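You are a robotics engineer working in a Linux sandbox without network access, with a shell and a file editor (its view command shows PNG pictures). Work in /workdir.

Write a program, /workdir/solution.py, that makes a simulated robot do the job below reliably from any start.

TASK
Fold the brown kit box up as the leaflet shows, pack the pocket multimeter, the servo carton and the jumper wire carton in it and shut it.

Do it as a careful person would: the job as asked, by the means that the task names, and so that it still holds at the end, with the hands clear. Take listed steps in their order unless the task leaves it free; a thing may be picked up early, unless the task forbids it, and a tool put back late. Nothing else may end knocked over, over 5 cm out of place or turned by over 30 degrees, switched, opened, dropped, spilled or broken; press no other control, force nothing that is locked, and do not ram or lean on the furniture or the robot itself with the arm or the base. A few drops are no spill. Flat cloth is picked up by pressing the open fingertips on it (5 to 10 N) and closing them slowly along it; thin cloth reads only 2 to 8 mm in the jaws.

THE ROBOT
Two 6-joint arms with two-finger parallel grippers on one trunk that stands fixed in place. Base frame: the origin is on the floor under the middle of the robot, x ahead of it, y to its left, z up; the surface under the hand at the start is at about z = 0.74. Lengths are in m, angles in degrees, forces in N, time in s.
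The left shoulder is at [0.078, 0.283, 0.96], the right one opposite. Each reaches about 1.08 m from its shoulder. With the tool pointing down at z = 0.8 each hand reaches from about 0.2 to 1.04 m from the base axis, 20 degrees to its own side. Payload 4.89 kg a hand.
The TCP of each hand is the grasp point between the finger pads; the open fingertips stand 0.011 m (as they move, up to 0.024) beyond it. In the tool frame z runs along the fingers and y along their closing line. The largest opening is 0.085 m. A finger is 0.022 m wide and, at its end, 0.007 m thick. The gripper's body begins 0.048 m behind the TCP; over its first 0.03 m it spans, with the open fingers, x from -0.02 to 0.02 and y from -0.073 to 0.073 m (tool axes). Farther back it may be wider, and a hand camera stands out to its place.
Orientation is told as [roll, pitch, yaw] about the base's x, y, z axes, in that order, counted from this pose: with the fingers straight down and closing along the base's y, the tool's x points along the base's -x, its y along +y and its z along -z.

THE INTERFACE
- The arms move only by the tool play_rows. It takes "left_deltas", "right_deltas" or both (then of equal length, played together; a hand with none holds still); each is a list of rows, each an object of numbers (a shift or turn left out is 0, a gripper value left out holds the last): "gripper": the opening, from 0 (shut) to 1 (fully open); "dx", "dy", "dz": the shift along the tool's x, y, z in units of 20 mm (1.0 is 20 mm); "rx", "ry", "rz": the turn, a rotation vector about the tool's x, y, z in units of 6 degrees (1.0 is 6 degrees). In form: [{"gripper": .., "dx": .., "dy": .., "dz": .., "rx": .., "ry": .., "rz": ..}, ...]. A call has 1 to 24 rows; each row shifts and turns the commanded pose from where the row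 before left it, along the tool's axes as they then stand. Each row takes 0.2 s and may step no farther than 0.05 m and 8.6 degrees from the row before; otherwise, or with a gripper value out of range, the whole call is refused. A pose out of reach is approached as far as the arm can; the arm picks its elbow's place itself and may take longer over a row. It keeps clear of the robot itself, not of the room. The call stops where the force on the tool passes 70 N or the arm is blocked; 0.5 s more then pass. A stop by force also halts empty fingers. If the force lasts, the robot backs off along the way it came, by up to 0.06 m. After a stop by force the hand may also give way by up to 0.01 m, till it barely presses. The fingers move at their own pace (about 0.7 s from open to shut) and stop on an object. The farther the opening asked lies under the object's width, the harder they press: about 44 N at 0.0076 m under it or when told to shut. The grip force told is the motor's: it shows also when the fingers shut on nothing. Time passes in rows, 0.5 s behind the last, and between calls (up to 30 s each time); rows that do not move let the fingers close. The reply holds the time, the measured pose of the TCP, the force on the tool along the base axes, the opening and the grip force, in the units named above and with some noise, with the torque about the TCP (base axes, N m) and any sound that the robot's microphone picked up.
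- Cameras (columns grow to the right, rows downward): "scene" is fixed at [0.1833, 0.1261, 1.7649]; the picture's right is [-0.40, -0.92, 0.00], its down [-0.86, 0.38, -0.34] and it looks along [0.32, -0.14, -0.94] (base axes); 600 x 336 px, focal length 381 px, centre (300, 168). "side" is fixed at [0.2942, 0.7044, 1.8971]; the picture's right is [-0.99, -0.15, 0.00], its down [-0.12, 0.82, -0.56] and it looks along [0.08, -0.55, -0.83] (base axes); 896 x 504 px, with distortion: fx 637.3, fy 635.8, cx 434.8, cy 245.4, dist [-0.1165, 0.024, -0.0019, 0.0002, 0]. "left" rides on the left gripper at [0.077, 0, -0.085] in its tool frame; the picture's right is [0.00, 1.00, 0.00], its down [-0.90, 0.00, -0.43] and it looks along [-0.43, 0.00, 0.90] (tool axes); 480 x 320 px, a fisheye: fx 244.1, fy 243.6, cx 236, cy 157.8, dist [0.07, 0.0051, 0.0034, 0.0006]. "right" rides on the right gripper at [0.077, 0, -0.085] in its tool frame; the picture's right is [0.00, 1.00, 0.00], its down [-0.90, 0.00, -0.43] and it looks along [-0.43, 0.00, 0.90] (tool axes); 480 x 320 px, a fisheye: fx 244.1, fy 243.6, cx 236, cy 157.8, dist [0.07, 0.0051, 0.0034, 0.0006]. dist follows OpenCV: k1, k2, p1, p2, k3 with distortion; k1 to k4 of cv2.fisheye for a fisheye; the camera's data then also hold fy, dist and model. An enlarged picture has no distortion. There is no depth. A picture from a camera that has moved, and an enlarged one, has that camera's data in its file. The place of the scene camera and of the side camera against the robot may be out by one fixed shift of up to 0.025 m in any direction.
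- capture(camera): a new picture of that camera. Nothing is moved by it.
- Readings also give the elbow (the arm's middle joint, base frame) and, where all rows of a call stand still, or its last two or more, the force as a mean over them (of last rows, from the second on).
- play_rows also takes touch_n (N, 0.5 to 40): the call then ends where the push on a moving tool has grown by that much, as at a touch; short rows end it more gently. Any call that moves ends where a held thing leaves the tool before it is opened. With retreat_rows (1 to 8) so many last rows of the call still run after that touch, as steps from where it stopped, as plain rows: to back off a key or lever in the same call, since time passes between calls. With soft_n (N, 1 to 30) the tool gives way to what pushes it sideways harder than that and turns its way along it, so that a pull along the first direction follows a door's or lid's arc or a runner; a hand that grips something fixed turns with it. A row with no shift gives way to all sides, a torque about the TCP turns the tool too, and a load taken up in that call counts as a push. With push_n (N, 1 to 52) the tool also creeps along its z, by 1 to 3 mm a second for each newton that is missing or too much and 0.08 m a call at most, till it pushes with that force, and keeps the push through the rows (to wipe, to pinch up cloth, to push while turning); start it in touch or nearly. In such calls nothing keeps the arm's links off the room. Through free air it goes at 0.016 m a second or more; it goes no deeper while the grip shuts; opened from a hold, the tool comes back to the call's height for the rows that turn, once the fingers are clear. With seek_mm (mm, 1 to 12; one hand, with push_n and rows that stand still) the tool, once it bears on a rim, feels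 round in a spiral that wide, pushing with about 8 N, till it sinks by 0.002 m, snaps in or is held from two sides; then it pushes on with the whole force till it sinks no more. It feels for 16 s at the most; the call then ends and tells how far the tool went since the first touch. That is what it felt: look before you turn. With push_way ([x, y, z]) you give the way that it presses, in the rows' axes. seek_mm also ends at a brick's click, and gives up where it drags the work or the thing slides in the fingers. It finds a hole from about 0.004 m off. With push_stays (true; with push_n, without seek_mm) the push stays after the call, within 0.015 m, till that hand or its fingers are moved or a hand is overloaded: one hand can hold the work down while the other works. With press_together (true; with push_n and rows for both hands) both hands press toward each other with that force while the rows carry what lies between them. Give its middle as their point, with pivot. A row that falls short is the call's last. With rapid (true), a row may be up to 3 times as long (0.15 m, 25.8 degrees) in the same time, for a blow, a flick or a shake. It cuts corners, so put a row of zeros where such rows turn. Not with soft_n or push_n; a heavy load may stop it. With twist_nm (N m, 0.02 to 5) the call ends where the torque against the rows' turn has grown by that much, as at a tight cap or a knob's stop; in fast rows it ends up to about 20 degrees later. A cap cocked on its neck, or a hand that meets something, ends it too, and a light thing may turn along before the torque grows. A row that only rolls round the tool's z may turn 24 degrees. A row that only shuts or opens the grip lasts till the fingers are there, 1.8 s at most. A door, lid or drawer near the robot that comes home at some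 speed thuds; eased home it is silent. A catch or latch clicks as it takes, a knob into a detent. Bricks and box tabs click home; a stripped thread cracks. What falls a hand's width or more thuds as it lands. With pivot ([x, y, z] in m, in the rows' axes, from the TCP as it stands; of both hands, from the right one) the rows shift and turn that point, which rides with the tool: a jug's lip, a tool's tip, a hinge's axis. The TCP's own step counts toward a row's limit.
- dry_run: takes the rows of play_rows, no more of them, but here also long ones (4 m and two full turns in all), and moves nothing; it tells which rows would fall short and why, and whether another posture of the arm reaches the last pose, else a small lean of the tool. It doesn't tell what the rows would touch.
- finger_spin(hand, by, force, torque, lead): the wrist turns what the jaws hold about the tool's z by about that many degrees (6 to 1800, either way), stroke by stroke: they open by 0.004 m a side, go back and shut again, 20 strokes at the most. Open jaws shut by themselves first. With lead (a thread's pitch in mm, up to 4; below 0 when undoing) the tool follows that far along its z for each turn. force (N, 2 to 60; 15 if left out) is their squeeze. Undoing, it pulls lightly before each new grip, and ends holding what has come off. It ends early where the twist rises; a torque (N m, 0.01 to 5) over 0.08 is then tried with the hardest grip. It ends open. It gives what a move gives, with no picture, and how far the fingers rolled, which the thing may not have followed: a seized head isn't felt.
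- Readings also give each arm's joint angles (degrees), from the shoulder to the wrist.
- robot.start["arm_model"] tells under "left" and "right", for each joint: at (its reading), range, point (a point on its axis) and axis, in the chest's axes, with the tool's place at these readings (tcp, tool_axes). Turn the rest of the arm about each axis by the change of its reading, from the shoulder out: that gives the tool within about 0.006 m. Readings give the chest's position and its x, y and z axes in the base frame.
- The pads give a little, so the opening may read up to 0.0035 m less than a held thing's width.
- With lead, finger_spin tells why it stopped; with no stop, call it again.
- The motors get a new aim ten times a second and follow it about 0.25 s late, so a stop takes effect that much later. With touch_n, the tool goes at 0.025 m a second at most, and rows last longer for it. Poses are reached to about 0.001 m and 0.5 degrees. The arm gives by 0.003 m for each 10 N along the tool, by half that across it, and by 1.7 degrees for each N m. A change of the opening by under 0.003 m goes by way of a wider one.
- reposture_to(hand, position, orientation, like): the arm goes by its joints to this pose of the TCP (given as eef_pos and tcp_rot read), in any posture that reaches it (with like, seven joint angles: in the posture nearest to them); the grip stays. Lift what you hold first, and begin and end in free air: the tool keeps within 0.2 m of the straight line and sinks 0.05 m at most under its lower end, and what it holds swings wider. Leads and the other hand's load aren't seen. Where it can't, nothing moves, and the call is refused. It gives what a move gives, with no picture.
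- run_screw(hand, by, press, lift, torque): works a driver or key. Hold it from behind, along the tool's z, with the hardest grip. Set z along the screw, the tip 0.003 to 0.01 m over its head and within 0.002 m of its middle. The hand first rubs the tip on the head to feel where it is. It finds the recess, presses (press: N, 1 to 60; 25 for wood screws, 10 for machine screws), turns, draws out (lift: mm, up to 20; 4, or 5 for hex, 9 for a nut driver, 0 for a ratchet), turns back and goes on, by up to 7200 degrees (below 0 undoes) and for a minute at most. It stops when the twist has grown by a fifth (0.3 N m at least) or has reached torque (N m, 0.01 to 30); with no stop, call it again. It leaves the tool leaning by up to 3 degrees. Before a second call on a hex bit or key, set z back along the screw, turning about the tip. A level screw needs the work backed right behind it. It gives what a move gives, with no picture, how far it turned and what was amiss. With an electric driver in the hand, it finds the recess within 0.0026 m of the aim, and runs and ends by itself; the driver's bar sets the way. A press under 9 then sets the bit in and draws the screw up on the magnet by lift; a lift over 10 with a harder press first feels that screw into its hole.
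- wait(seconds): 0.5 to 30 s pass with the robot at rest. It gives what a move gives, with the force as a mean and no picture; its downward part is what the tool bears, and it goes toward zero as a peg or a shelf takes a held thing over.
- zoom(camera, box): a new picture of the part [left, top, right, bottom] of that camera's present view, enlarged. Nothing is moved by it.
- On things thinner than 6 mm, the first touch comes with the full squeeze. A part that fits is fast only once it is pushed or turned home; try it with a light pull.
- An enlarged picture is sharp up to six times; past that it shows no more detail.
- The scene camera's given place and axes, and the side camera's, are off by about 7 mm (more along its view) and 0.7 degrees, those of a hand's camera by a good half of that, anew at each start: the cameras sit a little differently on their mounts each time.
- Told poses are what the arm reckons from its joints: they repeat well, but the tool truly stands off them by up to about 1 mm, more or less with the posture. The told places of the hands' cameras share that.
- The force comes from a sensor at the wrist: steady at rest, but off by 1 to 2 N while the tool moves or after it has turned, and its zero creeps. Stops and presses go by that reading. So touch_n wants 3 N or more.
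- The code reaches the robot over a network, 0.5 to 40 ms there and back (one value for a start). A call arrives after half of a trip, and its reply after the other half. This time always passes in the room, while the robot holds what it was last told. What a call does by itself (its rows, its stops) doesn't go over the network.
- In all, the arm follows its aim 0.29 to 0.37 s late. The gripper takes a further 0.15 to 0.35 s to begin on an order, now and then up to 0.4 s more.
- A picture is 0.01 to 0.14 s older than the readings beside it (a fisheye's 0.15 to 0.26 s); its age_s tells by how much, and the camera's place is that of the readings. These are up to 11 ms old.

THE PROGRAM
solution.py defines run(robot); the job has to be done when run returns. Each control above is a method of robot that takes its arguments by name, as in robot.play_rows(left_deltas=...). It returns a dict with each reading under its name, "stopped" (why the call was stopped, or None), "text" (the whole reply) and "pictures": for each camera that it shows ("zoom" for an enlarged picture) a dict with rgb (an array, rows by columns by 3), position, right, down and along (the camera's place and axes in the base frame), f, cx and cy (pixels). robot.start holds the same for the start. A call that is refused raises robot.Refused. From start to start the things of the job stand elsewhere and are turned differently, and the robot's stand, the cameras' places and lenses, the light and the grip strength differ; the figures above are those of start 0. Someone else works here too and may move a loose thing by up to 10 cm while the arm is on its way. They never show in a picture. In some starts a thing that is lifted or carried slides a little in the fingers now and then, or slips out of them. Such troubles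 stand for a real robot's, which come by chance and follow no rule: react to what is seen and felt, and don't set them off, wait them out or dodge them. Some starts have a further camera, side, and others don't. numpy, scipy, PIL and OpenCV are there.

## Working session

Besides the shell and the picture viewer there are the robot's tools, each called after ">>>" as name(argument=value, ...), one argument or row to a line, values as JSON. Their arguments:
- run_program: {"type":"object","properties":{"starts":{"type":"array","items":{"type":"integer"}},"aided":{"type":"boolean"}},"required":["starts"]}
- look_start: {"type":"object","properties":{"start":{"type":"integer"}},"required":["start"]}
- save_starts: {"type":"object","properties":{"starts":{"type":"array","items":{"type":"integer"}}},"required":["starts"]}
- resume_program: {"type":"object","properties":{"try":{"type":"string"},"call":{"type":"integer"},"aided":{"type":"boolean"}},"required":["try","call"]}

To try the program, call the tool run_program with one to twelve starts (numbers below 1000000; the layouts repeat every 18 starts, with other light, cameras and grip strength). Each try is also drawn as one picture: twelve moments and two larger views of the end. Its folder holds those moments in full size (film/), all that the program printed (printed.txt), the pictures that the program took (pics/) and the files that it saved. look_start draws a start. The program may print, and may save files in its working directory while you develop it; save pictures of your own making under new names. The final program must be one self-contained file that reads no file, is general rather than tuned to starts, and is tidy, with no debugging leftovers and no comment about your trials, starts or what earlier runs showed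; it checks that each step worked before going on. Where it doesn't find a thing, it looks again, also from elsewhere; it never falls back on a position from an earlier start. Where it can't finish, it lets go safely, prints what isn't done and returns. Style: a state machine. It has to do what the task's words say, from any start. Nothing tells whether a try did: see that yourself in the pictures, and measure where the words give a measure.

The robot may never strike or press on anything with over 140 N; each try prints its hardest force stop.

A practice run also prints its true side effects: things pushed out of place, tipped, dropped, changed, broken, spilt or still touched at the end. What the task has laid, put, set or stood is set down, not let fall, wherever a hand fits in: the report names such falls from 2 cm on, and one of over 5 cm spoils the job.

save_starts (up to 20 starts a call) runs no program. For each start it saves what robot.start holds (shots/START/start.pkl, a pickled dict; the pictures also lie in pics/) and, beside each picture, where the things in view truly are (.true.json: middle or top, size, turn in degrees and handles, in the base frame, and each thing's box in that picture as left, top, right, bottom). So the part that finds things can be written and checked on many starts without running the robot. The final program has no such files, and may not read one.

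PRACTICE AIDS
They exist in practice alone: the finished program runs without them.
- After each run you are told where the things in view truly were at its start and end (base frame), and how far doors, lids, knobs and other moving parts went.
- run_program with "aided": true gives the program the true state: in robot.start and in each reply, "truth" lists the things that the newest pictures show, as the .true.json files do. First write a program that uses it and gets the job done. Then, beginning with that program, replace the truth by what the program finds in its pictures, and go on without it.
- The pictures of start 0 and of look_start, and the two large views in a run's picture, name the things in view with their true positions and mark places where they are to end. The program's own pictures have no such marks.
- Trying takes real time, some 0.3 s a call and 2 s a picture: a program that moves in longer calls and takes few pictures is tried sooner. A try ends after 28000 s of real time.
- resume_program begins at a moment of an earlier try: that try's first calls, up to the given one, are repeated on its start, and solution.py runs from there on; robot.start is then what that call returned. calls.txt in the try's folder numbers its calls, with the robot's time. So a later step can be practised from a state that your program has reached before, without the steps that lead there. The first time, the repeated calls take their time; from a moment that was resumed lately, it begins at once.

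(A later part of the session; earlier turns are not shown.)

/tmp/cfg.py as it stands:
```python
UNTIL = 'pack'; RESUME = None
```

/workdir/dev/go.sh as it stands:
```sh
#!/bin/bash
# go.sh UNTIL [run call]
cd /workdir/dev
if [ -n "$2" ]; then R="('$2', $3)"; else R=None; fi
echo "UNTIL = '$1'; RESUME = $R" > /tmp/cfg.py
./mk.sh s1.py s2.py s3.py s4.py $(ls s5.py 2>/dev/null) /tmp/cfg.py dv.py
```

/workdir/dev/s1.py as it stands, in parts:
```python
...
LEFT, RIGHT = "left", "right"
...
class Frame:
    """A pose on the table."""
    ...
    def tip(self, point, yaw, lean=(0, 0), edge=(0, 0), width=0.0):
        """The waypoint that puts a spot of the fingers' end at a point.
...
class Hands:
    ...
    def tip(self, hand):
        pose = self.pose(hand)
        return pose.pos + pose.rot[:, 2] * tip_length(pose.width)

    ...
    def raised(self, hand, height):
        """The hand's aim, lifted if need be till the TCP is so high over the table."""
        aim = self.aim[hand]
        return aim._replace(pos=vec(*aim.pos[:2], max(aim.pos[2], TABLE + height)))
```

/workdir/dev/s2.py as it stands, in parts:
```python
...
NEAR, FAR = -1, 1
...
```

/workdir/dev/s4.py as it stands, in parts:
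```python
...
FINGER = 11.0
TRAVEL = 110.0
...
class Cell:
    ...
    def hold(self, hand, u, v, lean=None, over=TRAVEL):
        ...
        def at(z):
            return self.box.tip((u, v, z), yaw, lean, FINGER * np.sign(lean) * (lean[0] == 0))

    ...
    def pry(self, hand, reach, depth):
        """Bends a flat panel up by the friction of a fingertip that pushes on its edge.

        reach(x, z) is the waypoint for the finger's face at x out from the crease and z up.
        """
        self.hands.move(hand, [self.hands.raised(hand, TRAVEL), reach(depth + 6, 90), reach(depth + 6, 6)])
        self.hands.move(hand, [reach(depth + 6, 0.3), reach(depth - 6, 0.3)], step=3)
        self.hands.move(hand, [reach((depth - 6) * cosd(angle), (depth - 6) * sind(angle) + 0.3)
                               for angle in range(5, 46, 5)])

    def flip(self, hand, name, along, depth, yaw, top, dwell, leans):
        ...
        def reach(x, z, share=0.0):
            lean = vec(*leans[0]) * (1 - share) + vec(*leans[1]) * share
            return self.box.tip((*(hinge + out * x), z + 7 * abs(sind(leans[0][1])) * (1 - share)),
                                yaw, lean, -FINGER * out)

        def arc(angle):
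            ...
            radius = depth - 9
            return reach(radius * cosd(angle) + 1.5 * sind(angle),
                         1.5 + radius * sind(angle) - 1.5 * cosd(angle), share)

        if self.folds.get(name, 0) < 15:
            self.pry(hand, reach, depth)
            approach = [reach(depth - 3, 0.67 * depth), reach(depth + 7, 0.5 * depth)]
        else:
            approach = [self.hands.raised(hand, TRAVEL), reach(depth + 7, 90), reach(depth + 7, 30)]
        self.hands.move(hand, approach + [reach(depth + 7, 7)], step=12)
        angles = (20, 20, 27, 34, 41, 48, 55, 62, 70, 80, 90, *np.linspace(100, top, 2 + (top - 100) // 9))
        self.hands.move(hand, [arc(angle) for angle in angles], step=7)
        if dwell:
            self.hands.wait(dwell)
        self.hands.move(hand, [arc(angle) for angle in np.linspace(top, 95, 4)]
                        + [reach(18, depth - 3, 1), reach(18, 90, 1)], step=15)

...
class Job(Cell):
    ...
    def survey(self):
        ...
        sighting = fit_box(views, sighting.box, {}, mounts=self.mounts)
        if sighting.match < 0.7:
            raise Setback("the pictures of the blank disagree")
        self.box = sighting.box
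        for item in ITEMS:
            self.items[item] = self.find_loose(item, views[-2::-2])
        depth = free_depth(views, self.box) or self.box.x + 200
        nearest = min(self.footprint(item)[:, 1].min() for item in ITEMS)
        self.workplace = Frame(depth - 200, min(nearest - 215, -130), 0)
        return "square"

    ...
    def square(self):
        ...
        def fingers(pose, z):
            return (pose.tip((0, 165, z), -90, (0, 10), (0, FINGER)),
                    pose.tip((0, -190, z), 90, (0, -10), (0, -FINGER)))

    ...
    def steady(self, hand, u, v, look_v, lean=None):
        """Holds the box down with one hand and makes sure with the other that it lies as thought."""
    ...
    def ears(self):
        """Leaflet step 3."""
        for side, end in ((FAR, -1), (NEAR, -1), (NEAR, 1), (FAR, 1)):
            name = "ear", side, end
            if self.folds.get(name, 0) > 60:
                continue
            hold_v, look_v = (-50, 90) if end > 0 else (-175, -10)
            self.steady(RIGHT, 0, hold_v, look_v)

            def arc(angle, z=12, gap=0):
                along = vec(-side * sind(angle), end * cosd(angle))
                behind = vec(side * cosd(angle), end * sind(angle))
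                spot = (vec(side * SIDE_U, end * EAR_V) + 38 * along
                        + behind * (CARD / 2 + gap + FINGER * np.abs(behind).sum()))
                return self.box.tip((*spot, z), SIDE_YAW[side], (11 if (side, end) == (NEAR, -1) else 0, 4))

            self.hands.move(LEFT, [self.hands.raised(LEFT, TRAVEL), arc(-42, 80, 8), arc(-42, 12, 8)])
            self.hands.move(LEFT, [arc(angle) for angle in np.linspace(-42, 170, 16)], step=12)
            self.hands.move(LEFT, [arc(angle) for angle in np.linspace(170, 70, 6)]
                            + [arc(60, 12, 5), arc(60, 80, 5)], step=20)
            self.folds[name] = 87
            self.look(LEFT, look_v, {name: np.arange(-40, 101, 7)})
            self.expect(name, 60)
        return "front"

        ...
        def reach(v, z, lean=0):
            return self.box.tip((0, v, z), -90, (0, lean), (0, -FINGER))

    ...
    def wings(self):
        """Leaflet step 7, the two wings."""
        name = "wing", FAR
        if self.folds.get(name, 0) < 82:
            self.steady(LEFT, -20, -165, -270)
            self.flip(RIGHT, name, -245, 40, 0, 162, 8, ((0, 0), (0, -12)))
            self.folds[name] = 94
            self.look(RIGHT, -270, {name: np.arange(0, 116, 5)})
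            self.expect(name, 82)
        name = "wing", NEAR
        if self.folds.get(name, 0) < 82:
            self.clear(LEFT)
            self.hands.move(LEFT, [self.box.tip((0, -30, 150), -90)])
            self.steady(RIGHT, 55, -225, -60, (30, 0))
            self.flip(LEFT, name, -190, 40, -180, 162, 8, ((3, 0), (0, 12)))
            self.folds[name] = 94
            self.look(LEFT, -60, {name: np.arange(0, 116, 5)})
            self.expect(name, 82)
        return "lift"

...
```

```bash
cd /workdir/dev; python3 - <<'E'
s=open('s4.py').read()
s=s.replace("[self.hands.raised(hand, TRAVEL), reach(depth + 6, 90), reach(depth + 6, 6)])","[self.hands.raised(hand, TRAVEL), reach(-20, 90), reach(depth + 6, 22),\n                               reach(depth + 6, 6)])")
s=s.replace("approach = [self.hands.raised(hand, TRAVEL), reach(depth + 7, 90), reach(depth + 7, 30)]","approach = [self.hands.raised(hand, TRAVEL), reach(-20, 90), reach(depth, depth + 6),\n                        reach(depth + 7, 30)]")
s=s.replace("(11 if (side, end) == (NEAR, -1) else 0, 4))","(-10 * side if end < 0 else 0, 4))")
s=s.replace("[self.hands.raised(LEFT, TRAVEL), arc(-42, 80, 8), arc(-42, 12, 8)])","[self.hands.raised(LEFT, TRAVEL), arc(90, 85), arc(20, 58),\n                                   arc(-42, 55, 8), arc(-42, 12, 8)])")
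s=s.replace("pose.tip((0, -190, z), 90, (0, -10), (0, -FINGER)))","pose.tip((45, -190, z), 90, (0, -10), (0, -FINGER)))")
s=s.replace("Frame(depth - 200, min(nearest","Frame(min(depth - 200, 475), min(nearest")
open('s4.py','w').write(s)
E
python3 fake2.py 3 4 5 10 12 14 15 9
```

```text
3 (378,-211,-99) t=400 calls=184 pics=28 | ears: gap=2(box-upper l[-145,-89,55 y178] r[0,-166,-3 y88]@45) | wings: gap=19(w3-upper l[-126,-190,108 y-180] r[55,-225,-10 y90]@163)
4 (436,-240,-109) t=410 calls=190 pics=29
5 (370,-198,-73) t=410 calls=190 pics=29 | ears: gap=2(box-upper l[-145,-89,55 y-179] r[-0,-166,-3 y91]@51) | wings: gap=26(w3-upper l[-155,-190,21 y-180] r[55,-225,-10 y90]@165)
10 (397,-259,-167) t=399 calls=184 pics=28 | ears: gap=5(box-upper l[-145,-89,55 y178] r[0,-166,-3 y88]@45) | wings: gap=-0(w3-upper l[-126,-190,108 y-180] r[55,-225,-10 y90]@163)
12 (416,-195,-109) t=410 calls=190 pics=29
14 (352,-172,-35) t=401 calls=184 pics=28 | ears: gap=9(box-upper l[-145,-89,55 y180] r[-0,-166,-3 y90]@45)
15 (475,-218,-97) t=401 calls=184 pics=28
9 (475,-130,-30) t=400 calls=184 pics=28
```

```bash
cd /workdir/dev; python3 - <<'E'
s=open('s4.py').read()
s=s.replace("[reach(18, depth - 3, 1), reach(18, 90, 1)], step=15)","[reach(18, depth - 3, 1), reach(16, depth + 10, 1), reach(-20, 90, 1)], step=15)")
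s=s.replace('''            hold_v, look_v = (-50, 90) if end > 0 else (-175, -10)
            self.steady(RIGHT, 0, hold_v, look_v)
''','''            look_v = 90 if end > 0 else -10
            if end > 0:
                self.steady(RIGHT, 0, -50, look_v)
            elif side == FAR:
                self.steady(RIGHT, 0, -175, look_v)
            else:
                self.steady(RIGHT, 50, -190, look_v, (20, -10))
''')
s=s.replace("FINGER * np.sign(lean) * (lean[0] == 0))","(0, FINGER * np.sign(lean[1])))")
s=s.replace("self.steady(RIGHT, 55, -225, -60, (30, 0))","self.steady(RIGHT, 60, -205, -60, (30, 0))")
open('s4.py','w').write(s)
E
python3 fake2.py 3 5 10 14 15 9; ./go.sh pack
```

```text
3 (378,-211,-99) t=407 calls=188 pics=29 | wings: gap=26(w2-upper l[-154,-190,23 y-180] r[60,-205,-10 y90]@160)
5 (370,-198,-73) t=417 calls=194 pics=30 | wings: gap=28(w3-upper l[-155,-190,21 y-180] r[60,-205,-10 y90]@169)
10 (397,-259,-167) t=406 calls=188 pics=29 | ears: gap=26(w2-upper l[-145,-89,55 y178] r[51,-179,-8 y88]@49) | wings: gap=4(w2-upper l[-155,-190,21 y-180] r[60,-205,-10 y90]@163)
14 (352,-172,-35) t=408 calls=188 pics=29
15 (475,-218,-97) t=408 calls=188 pics=29
9 (475,-130,-30) t=407 calls=188 pics=29
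```

```bash
cd /workdir/dev; sed -i 's/162, 8, ((3, 0), (0, 12)))/162, 8, ((2, 11), (0, 12)))/' s4.py; python3 fake2.py 3 5 10 14; ./go.sh pack
```

```text
3 (378,-211,-99) t=407 calls=188 pics=29
5 (370,-198,-73) t=417 calls=194 pics=30
10 (397,-259,-167) t=406 calls=188 pics=29 | ears: gap=26(w2-upper l[-145,-89,55 y178] r[51,-179,-8 y88]@49) | wings: gap=24(w2-upper l[-154,-190,24 y-180] r[60,-205,-10 y90]@160)
14 (352,-172,-35) t=408 calls=188 pics=29
```

>>> run_program(
  starts=[10,14],
  aided=true,
)

```text
start 10: the program ran to its end; ended at 116 s after 52 calls; force stops 1, the hardest at 70 N; side effects: homebox lid is still touched; homebox left back ear is still touched; picture: runs/037_start10/film.png
truly, at the start (base frame, m): brown kit box middle [0.393, -0.267, 0.741], turned 168.0 degrees; pocket multimeter middle [0.377, 0.057, 0.748], turned -162.0 degrees; brown kit box inside top [0.392, -0.269, 0.743], turned 168.0 degrees; servo carton middle [0.535, -0.007, 0.75], turned 76.0 degrees; jumper wire carton middle [0.472, 0.096, 0.748], turned -63.0 degrees; box leaflet middle [0.694, -0.237, 0.873], turned -90.0 degrees; brown kit box left side middle [0.515, -0.294, 0.741], turned to 0.0 degrees (shut 90.0, open 0.0); brown kit box left back ear middle [0.493, -0.397, 0.741], turned to 0.0 degrees (shut 90.0, open 0.0); brown kit box back wall middle [0.37, -0.37, 0.741], turned to -0.0 degrees (shut 90.0, open 0.0); brown kit box left front ear middle [0.538, -0.189, 0.741], turned to -0.0 degrees (shut 90.0, open 0.0); brown kit box left lid wing middle [0.461, -0.496, 0.741], turned to 0.0 degrees (shut 90.0, open 0.0); yellow patch plug middle [0.399, 0.178, 0.746], turned -90.0 degrees; brown kit box front wall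 middle [0.415, -0.164, 0.741], turned to -0.0 degrees (shut 90.0, open 0.0); brown kit box wall top middle [0.421, -0.137, 0.741], turned to -0.0 degrees (shut 90.0, open 0.0); brown kit box lid middle [0.348, -0.469, 0.741], turned to 0.0 degrees (shut 90.0, open 0.0); brown kit box inner wall middle [0.427, -0.111, 0.741], turned to -0.0 degrees (shut 90.0, open 0.0)
truly, at the end (base frame, m): brown kit box middle [0.364, -0.252, 0.742], turned -173.0 degrees; pocket multimeter middle [0.377, 0.057, 0.748], turned -162.0 degrees; brown kit box inside top [0.364, -0.253, 0.743], turned -173.0 degrees; servo carton middle [0.535, -0.007, 0.75], turned 76.0 degrees; jumper wire carton middle [0.472, 0.096, 0.748], turned -63.0 degrees; brown kit box left back ear middle [0.466, -0.343, 0.765], turned to 21.7 degrees (shut 90.0, open 0.0); brown kit box lid middle [0.39, -0.456, 0.741], turned to 0.6 degrees (shut 90.0, open 0.0); brown kit box back wall middle [0.377, -0.356, 0.742], turned to -0.8 degrees (shut 90.0, open 0.0); brown kit box left lid wing middle [0.505, -0.445, 0.742], turned to 1.0 degrees (shut 90.0, open 0.0); brown kit box lid flap middle [0.402, -0.551, 0.742], turned to 0.6 degrees (shut 90.0, open 0.0); brown kit box left side middle [0.463, -0.239, 0.766], turned to 94.5 degrees (shut 90.0, open 0.0); brown kit box right lid wing middle [0.276, -0.474, 0.742], turned to 1.1 degrees (shut 90.0, open 0.0); brown kit box right back ear middle [0.265, -0.368, 0.766], turned to -23.0 degrees (shut 90.0, open 0.0); brown kit box right side middle [0.263, -0.264, 0.766], turned to 89.1 degrees (shut 90.0, open 0.0); brown kit box left front ear middle [0.458, -0.133, 0.766], turned to -17.8 degrees (shut 90.0, open 0.0); box leaflet middle [0.694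, -0.237, 0.873], turned -90.0 degrees
truly, parts that move: brown kit box left side turns from 90 (shut) to 0 (open) degrees: 0 at the start, 0 to 149.3 on the way, 94.5 at the end; brown kit box left back ear turns from 90 (shut) to 0 (open) degrees: 0 at the start, -39.1 to 21.7 on the way, 21.7 at the end; brown kit box back wall turns from 90 (shut) to 0 (open) degrees: -0 at the start, -0.8 to 0.2 on the way, -0.8 at the end; brown kit box left front ear turns from 90 (shut) to 0 (open) degrees: -0 at the start, -39.1 to 0.1 on the way, -17.8 at the end; brown kit box left lid wing turns from 90 (shut) to 0 (open) degrees: 0 at the start, 0 to 1 on the way, 1 at the end; brown kit box front wall turns from 90 (shut) to 0 (open) degrees: -0 at the start, -0 to -0 on the way, 0 at the end; brown kit box wall top turns from 90 (shut) to 0 (open) degrees: -0 at the start, -0.1 to -0 on the way, -0.1 at the end; brown kit box lid turns from 90 (shut) to 0 (open) degrees: 0 at the start, -0.2 to 0.6 on the way, 0.6 at the end
== survey call=0 t=0.0
== square call=13 t=12.6
[20] l box 404,-260,-1.4 m0.93 err [-0.3  0.8] 0.4 
== sides call=20 t=29.5
[25] l box 405,-259,-1.4 m0.92 err [-0.6  0.3] 0.4 
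[35] l box 406,-260,-1.7 m0.89 err [-0.5 -0.2] -0.3 sideN=90/90 earNf=-24/-23
[45] l box 406,-260,-1.6 m0.88 err [-0.3  0.3] -0.4 sideF=88/88 earFf=-18/-18
== ears call=45 t=101.6
[50] l box 407,-260,-1.7 m0.93 err [-0.9  0.4] -0.3 
   NOTE 52 ['stopped in row 13 (right hand): the force on the tool passed its limit at 70 N (the readings are from after the stop); the commanded pose is now the measured one']
SETBACK a move was stopped: stopped in row 13 (right hand): the force on the tool passed its limit at 70 N (the readings are from after the stop); the commanded pose is now the measured one
[52] setback l[  72.8 -102.4   20.3] e[0. 0. 0.] w0.0 r[  -2.7 -162.9    9.5] e[0. 0. 0.] w0.0 earFb=22 sideF=94

start 14: the program ran to its end; ended at 120 s after 52 calls; force stops 1, the hardest at 70 N; side effects: homebox lid is still touched; homebox right front ear is still touched; homebox left back ear is still touched; picture: runs/037_start14/film.png
truly, at the start (base frame, m): brown kit box middle [0.347, -0.115, 0.741], turned 178.0 degrees; pocket multimeter middle [0.289, 0.16, 0.748], turned 20.0 degrees; brown kit box inside top [0.347, -0.117, 0.743], turned 178.0 degrees; servo carton middle [0.466, 0.079, 0.75], turned -32.0 degrees; jumper wire carton middle [0.449, 0.172, 0.748], turned 17.0 degrees; box leaflet middle [0.658, -0.251, 0.873], turned -95.0 degrees; wiring chart middle [0.697, 0.485, 0.915], turned -90.0 degrees; yellow patch plug middle [0.4, 0.318, 0.746], turned -90.0 degrees; yellow patch plug middle [0.4, 0.228, 0.746], turned -90.0 degrees; blue patch plug middle [0.4, 0.373, 0.746], turned -90.0 degrees; blue patch plug middle [0.4, 0.463, 0.746], turned -90.0 degrees; brown kit box left back ear middle [0.468, -0.225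, 0.741], turned to 0.0 degrees (shut 90.0, open 0.0); yellow patch lead middle [0.299, 0.273, 0.743]; brown kit box left lid wing middle [0.454, -0.329, 0.741], turned to 0.0 degrees (shut 90.0, open 0.0); brown kit box left side middle [0.472, -0.12, 0.741], turned to 0.0 degrees (shut 90.0, open 0.0); blue patch lead middle [0.299, 0.418, 0.743]
truly, at the end (base frame, m): brown kit box middle [0.313, -0.164, 0.742], turned -171.0 degrees; pocket multimeter middle [0.289, 0.16, 0.748], turned 20.0 degrees; brown kit box inside top [0.313, -0.165, 0.743], turned -171.0 degrees; servo carton middle [0.466, 0.079, 0.75], turned -32.0 degrees; jumper wire carton middle [0.449, 0.172, 0.748], turned 17.0 degrees; brown kit box left back ear middle [0.418, -0.252, 0.765], turned to 19.0 degrees (shut 90.0, open 0.0); brown kit box lid middle [0.345, -0.367, 0.741], turned to 1.2 degrees (shut 90.0, open 0.0); brown kit box back wall middle [0.33, -0.268, 0.742], turned to -1.5 degrees (shut 90.0, open 0.0); brown kit box left lid wing middle [0.46, -0.352, 0.742], turned to 1.1 degrees (shut 90.0, open 0.0); brown kit box lid flap middle [0.36, -0.462, 0.742], turned to 0.6 degrees (shut 90.0, open 0.0); brown kit box left side middle [0.411, -0.148, 0.766], turned to 96.5 degrees (shut 90.0, open 0.0); brown kit box right lid wing middle [0.232, -0.388, 0.742], turned to 0.9 degrees (shut 90.0, open 0.0); brown kit box right back ear middle [0.215, -0.281, 0.767], turned to -32.9 degrees (shut 90.0, open 0.0); brown kit box right side middle [0.214, -0.179, 0.766], turned to 91.7 degrees (shut 90.0, open 0.0); box leaflet middle [0.658, -0.251, 0.873], turned -95.0 degrees; brown kit box left front ear middle [0.409, -0.044, 0.767], turned to -31.1 degrees (shut 90.0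, open 0.0)
truly, parts that move: brown kit box left back ear turns from 90 (shut) to 0 (open) degrees: 0 at the start, -59.4 to 19 on the way, 19 at the end; brown kit box left lid wing turns from 90 (shut) to 0 (open) degrees: 0 at the start, 0 to 1.1 on the way, 1.1 at the end; brown kit box left side turns from 90 (shut) to 0 (open) degrees: 0 at the start, 0 to 154.9 on the way, 96.5 at the end; brown kit box back wall turns from 90 (shut) to 0 (open) degrees: -0 at the start, -1.5 to 0.2 on the way, -1.5 at the end; brown kit box lid turns from 90 (shut) to 0 (open) degrees: 0 at the start, -0.2 to 1.2 on the way, 1.2 at the end; brown kit box inner wall turns from 90 (shut) to 0 (open) degrees: -0 at the start, -0 to 0.2 on the way, 0.1 at the end; brown kit box wall top turns from 90 (shut) to 0 (open) degrees: -0 at the start, -0.1 to -0 on the way, -0.1 at the end; brown kit box front wall turns from 90 (shut) to 0 (open) degrees: -0 at the start, -0.1 to 0.1 on the way, 0.1 at the end
== survey call=0 t=0.0
== square call=13 t=13.8
[20] l box 355,-172,0.3 m0.85 err [-1.1  0.7] -0.3 
== sides call=20 t=30.7
[25] l box 355,-172,0.2 m0.84 err [-1.2  0.5] -0.2 
[35] l box 357,-172,-0.1 m0.86 err [-1.1  0.7] 0.1 sideN=93/92 earNf=-33/-33
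[45] l box 357,-172,0.0 m0.87 err [-0.9  0.7] -0.0 sideF=92/92 earFf=-32/-32
== ears call=45 t=104.0
[50] l box 356,-171,-0.0 m0.82 err [-1.4 -0.7] 0.0 
   NOTE 52 ['stopped in row 13 (right hand): the force on the tool passed its limit at 70 N (the readings are from after the stop); the commanded pose is now the measured one']
SETBACK a move was stopped: stopped in row 13 (right hand): the force on the tool passed its limit at 70 N (the readings are from after the stop); the commanded pose is now the measured one
[52] setback l[  74.9 -103.2   19.1] e[0. 0. 0.] w0.0 r[  -0.9 -164.7    9.1] e[0. 0. 0.] w0.0 earFb=19 sideF=96
```

```bash
cd /workdir/dev; ls -la; wc -l s*.py dv.py job1.py lib2.py; cat go.sh mk.sh; cat s1.py
```

```text
total 192
drwxr-xr-x 2 agent agent  4096 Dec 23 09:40 .
drwxr-xr-x 8 agent agent  4096 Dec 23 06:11 ..
-rw-r--r-- 1 agent agent  3100 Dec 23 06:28 arm.py
-rw-r--r-- 1 agent agent  1008 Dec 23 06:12 cam.py
-rw-r--r-- 1 agent agent  3942 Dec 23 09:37 dv.py
-rw-r--r-- 1 agent agent  1888 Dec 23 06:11 e1.py
-rw-r--r-- 1 agent agent   578 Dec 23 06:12 e2.py
-rw-r--r-- 1 agent agent  1435 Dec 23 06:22 e3.py
-rw-r--r-- 1 agent agent  2225 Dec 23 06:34 e4.py
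-rw-r--r-- 1 agent agent  1667 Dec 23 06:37 e5.py
-rw-r--r-- 1 agent agent  5319 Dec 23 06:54 fake.py
-rw-r--r-- 1 agent agent  6322 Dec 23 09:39 fake2.py
-rwxr-xr-x 1 agent agent   227 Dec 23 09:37 go.sh
-rw-r--r-- 1 agent agent 19474 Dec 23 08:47 job1.py
-rw-r--r-- 1 agent agent   708 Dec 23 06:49 lay.py
-rw-r--r-- 1 agent agent  2804 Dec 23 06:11 lib0.py
-rw-r--r-- 1 agent agent  5700 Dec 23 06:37 lib1.py
-rw-r--r-- 1 agent agent  7473 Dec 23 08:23 lib2.py
-rwxr-xr-x 1 agent agent    93 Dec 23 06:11 mk.sh
-rw-r--r-- 1 agent agent   694 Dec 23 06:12 mont.py
-rw-r--r-- 1 agent agent   363 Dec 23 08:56 r.py
-rw-r--r-- 1 agent agent  1025 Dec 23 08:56 room.py
-rw-r--r-- 1 agent agent  7650 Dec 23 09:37 s1.py
-rw-r--r-- 1 agent agent 14254 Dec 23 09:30 s2.py
-rw-r--r-- 1 agent agent  5809 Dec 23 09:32 s3.py
-rw-r--r-- 1 agent agent 24412 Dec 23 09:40 s4.py
-rw-r--r-- 1 agent agent  2722 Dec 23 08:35 scan.py
-rw-r--r-- 1 agent agent   767 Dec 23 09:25 t_survey.py
-rw-r--r-- 1 agent agent  2483 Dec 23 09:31 vt.py
  198 s1.py
  288 s2.py
  109 s3.py
  508 s4.py
   34 scan.py
   59 dv.py
  269 job1.py
  121 lib2.py
 1586 total
#!/bin/bash
# go.sh UNTIL [run call]
cd /workdir/dev
if [ -n "$2" ]; then R="('$2', $3)"; else R=None; fi
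echo "UNTIL = '$1'; RESUME = $R" > /tmp/cfg.py
./mk.sh s1.py s2.py s3.py s4.py $(ls s5.py 2>/dev/null) /tmp/cfg.py dv.py
#!/bin/bash
cd /workdir/dev; cat "$@" > ../solution.py; python3 -m py_compile ../solution.py
"""Folds the kit box, packs the multimeter and the two cartons in it and shuts it.

Lengths are in mm and angles in degrees. The box frame has its origin on the table under the
middle of the base panel, v towards the front wall (the lid lies at -v), u across and z up.
"""
from collections import Counter, namedtuple

import cv2
import numpy as np
from scipy.optimize import least_squares, minimize
from scipy.spatial.transform import Rotation

LEFT, RIGHT = "left", "right"
TABLE = 740.0
OPEN = 85.0
DOWN = np.diag([-1.0, 1.0, -1.0])
MID_YAW = {LEFT: -40.0, RIGHT: 30.0}

Way = namedtuple("Way", "pos rot width")


class Setback(Exception):
    """A step did not go as planned."""


# ---------------------------------------------------------------------------- geometry

def vec(*values):
    return np.array(values, float)


def sind(angle):
    return np.sin(np.radians(angle))


def cosd(angle):
    return np.cos(np.radians(angle))


def wrap(angle, period=360.0):
    return (angle + period / 2) % period - period / 2


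def turn(axes, angles):
    return Rotation.from_euler(axes, angles, degrees=True).as_matrix()


def tool(yaw, lean_u=0.0, lean_v=0.0):
    """Tool axes with the fingers down, turned by yaw, the wrist leaning towards +u and +v."""
    return turn("YXZ", (lean_u, -lean_v, yaw)) @ DOWN


def tip_length(width):
    """How far the fingertips stand beyond the TCP at an opening."""
    return 23.5 + 57.15 * (np.sqrt(1 - (width / 114.3 - 0.1115) ** 2) - 0.9938)


class Frame:
    """A pose on the table."""

    def __init__(self, x, y, yaw):
        self.x, self.y, self.yaw = x, y, yaw
        self.origin, self.rot = vec(x, y, TABLE), turn("z", yaw)

    def world(self, points):
        return self.origin + np.asarray(points, float) @ self.rot.T

    def local(self, points):
        return (np.asarray(points, float) - self.origin) @ self.rot

    def tip(self, point, yaw, lean=(0, 0), edge=(0, 0), width=0.0):
        """The waypoint that puts a spot of the fingers' end at a point.

        The spot lies off the middle by edge, counted along u and v before the tool leans.
        """
        rot = self.rot @ tool(yaw, *lean)
        spot = vec(*edge, 0) @ tool(yaw) + vec(0, 0, tip_length(width))
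        return Way(self.world(point) - rot @ spot, rot, width)


# ---------------------------------------------------------------------------- motion

class Hands:
    """Moves both hands through waypoints and keeps their readings."""

    def __init__(self, robot):
        self.robot, self.reading, self.clicks = robot, robot.start, 0
        self.aim = {hand: self.pose(hand) for hand in (LEFT, RIGHT)}

    def call(self, name, **arguments):
        reply = getattr(self.robot, name)(**arguments)
        if "left_eef_pos" in reply:
            self.reading = reply
        for line in reply["text"].splitlines():
            if "heard" in line:
                self.clicks += line.count("click")
        return reply

    def pose(self, hand):
        return Way(1000 * vec(*self.reading[hand + "_eef_pos"]),
                   turn("xyz", self.reading[hand + "_tcp_rot"]) @ DOWN,
                   1000 * self.reading[hand + "_width"])

    def tip(self, hand):
        pose = self.pose(hand)
        return pose.pos + pose.rot[:, 2] * tip_length(pose.width)

    def force(self, hand):
        return vec(*self.reading[hand + "_wrist_force"])

    def wait(self, seconds):
        self.call("wait", seconds=seconds)

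    def relax(self, hand):
        """Takes the place where the hand stands as its aim."""
        self.aim[hand] = self.pose(hand)._replace(width=self.aim[hand].width)

    def _divide(self, hand, ways, step, swing):
        """Cuts a path into steps, turning the way round that the wrist allows."""
        def angles(way):
            lean_u, lean_v, yaw = Rotation.from_matrix(way.rot @ DOWN).as_euler("YXZ", degrees=True)
            return vec(lean_u, lean_v, MID_YAW[hand] + wrap(yaw - MID_YAW[hand]))

        last, steps = self.aim[hand], []
        for way in ways:
            shift, start = way.pos - last.pos, angles(last)
            spin = angles(way) - start
            sweep = np.hypot(abs(spin[0]) + abs(spin[2]), spin[1])
            count = max(1, int(np.ceil(max(np.linalg.norm(shift) / step, sweep / swing))))
            for share in np.arange(1, count + 1) / count:
                steps.append(Way(last.pos + share * shift,
                                 turn("YXZ", start + share * spin) @ DOWN, way.width))
            last = way
        return steps

    def _rows(self, hand, steps):
        last, rows = self.aim[hand], []
        for way in steps:
            shift = last.rot.T @ (way.pos - last.pos) / 20
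            spin = np.degrees(Rotation.from_matrix(last.rot.T @ way.rot).as_rotvec()) / 6
            row = dict(zip(("dx", "dy", "dz", "rx", "ry", "rz"), map(float, (*shift, *spin))))
            if abs(way.width - last.width) >= 3.2:
                row["gripper"] = float(np.clip(way.width / OPEN, 0, 1))
            else:
                way = way._replace(width=last.width)
            rows.append(row)
            last = way
        return rows, last

    def attempt(self, left=(), right=(), step=45.0, swing=8.4, **options):
        """Plays the paths of both hands together; returns why they stopped early, or None."""
        plan = {hand: self._divide(hand, ways, step, swing)
                for hand, ways in ((LEFT, left), (RIGHT, right)) if len(ways)}
        count = max(map(len, plan.values()))
        plan = {hand: steps + steps[-1:] * (count - len(steps)) for hand, steps in plan.items()}
        for first in range(0, count, 24):
            batch = {hand: self._rows(hand, steps[first:first + 24]) for hand, steps in plan.items()}
            reply = self.call("play_rows", **options,
                              **{hand + "_deltas": rows for hand, (rows, _) in batch.items()})
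            for hand, (_, last) in batch.items():
                self.aim[hand] = last
            if reply["stopped"]:
                self.relax(LEFT)
                self.relax(RIGHT)
                return reply["stopped"]
            for hand in plan:
                if hand + " hand out of reach" in reply["text"]:
                    self.relax(hand)
        return None

    def both(self, left=(), right=(), **options):
        stopped = self.attempt(left, right, **options)
        if stopped:
            raise Setback("a move was stopped: " + stopped)

    def move(self, hand, ways, **options):
        self.both(**{hand: ways}, **options)

    def grip(self, hand, width, rows=6):
        self.move(hand, [self.aim[hand]._replace(width=width)] * rows)

    def body(self, hand):
        """Spheres that cover a hand's fingers, then the rest of its arm up to the elbow."""
        pose = self.pose(hand)
        fingers = [(pose.pos + pose.rot @ vec(0, side * (pose.width / 2 + out), z), radius)
                   for side in (1, -1) for out, z, radius in
                   ((4, tip_length(pose.width) - 8, 15), (6, -12, 17), (12, -30, 22), (14, -50, 28))]
        wrist = pose.pos - 250 * pose.rot[:, 2]
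        arm = [(pose.pos + pose.rot @ vec(x, 0, z), 50) for x, z in
               ((0, -75), (60, -100), (0, -120), (0, -165), (0, -210))]
        elbow = 1000 * vec(*self.reading[hand + "_elbow"])
        return fingers, arm + [(point, 110) for point in np.linspace(wrist, elbow, 6)]

    def raised(self, hand, height):
        """The hand's aim, lifted if need be till the TCP is so high over the table."""
        aim = self.aim[hand]
        return aim._replace(pos=vec(*aim.pos[:2], max(aim.pos[2], TABLE + height)))
```

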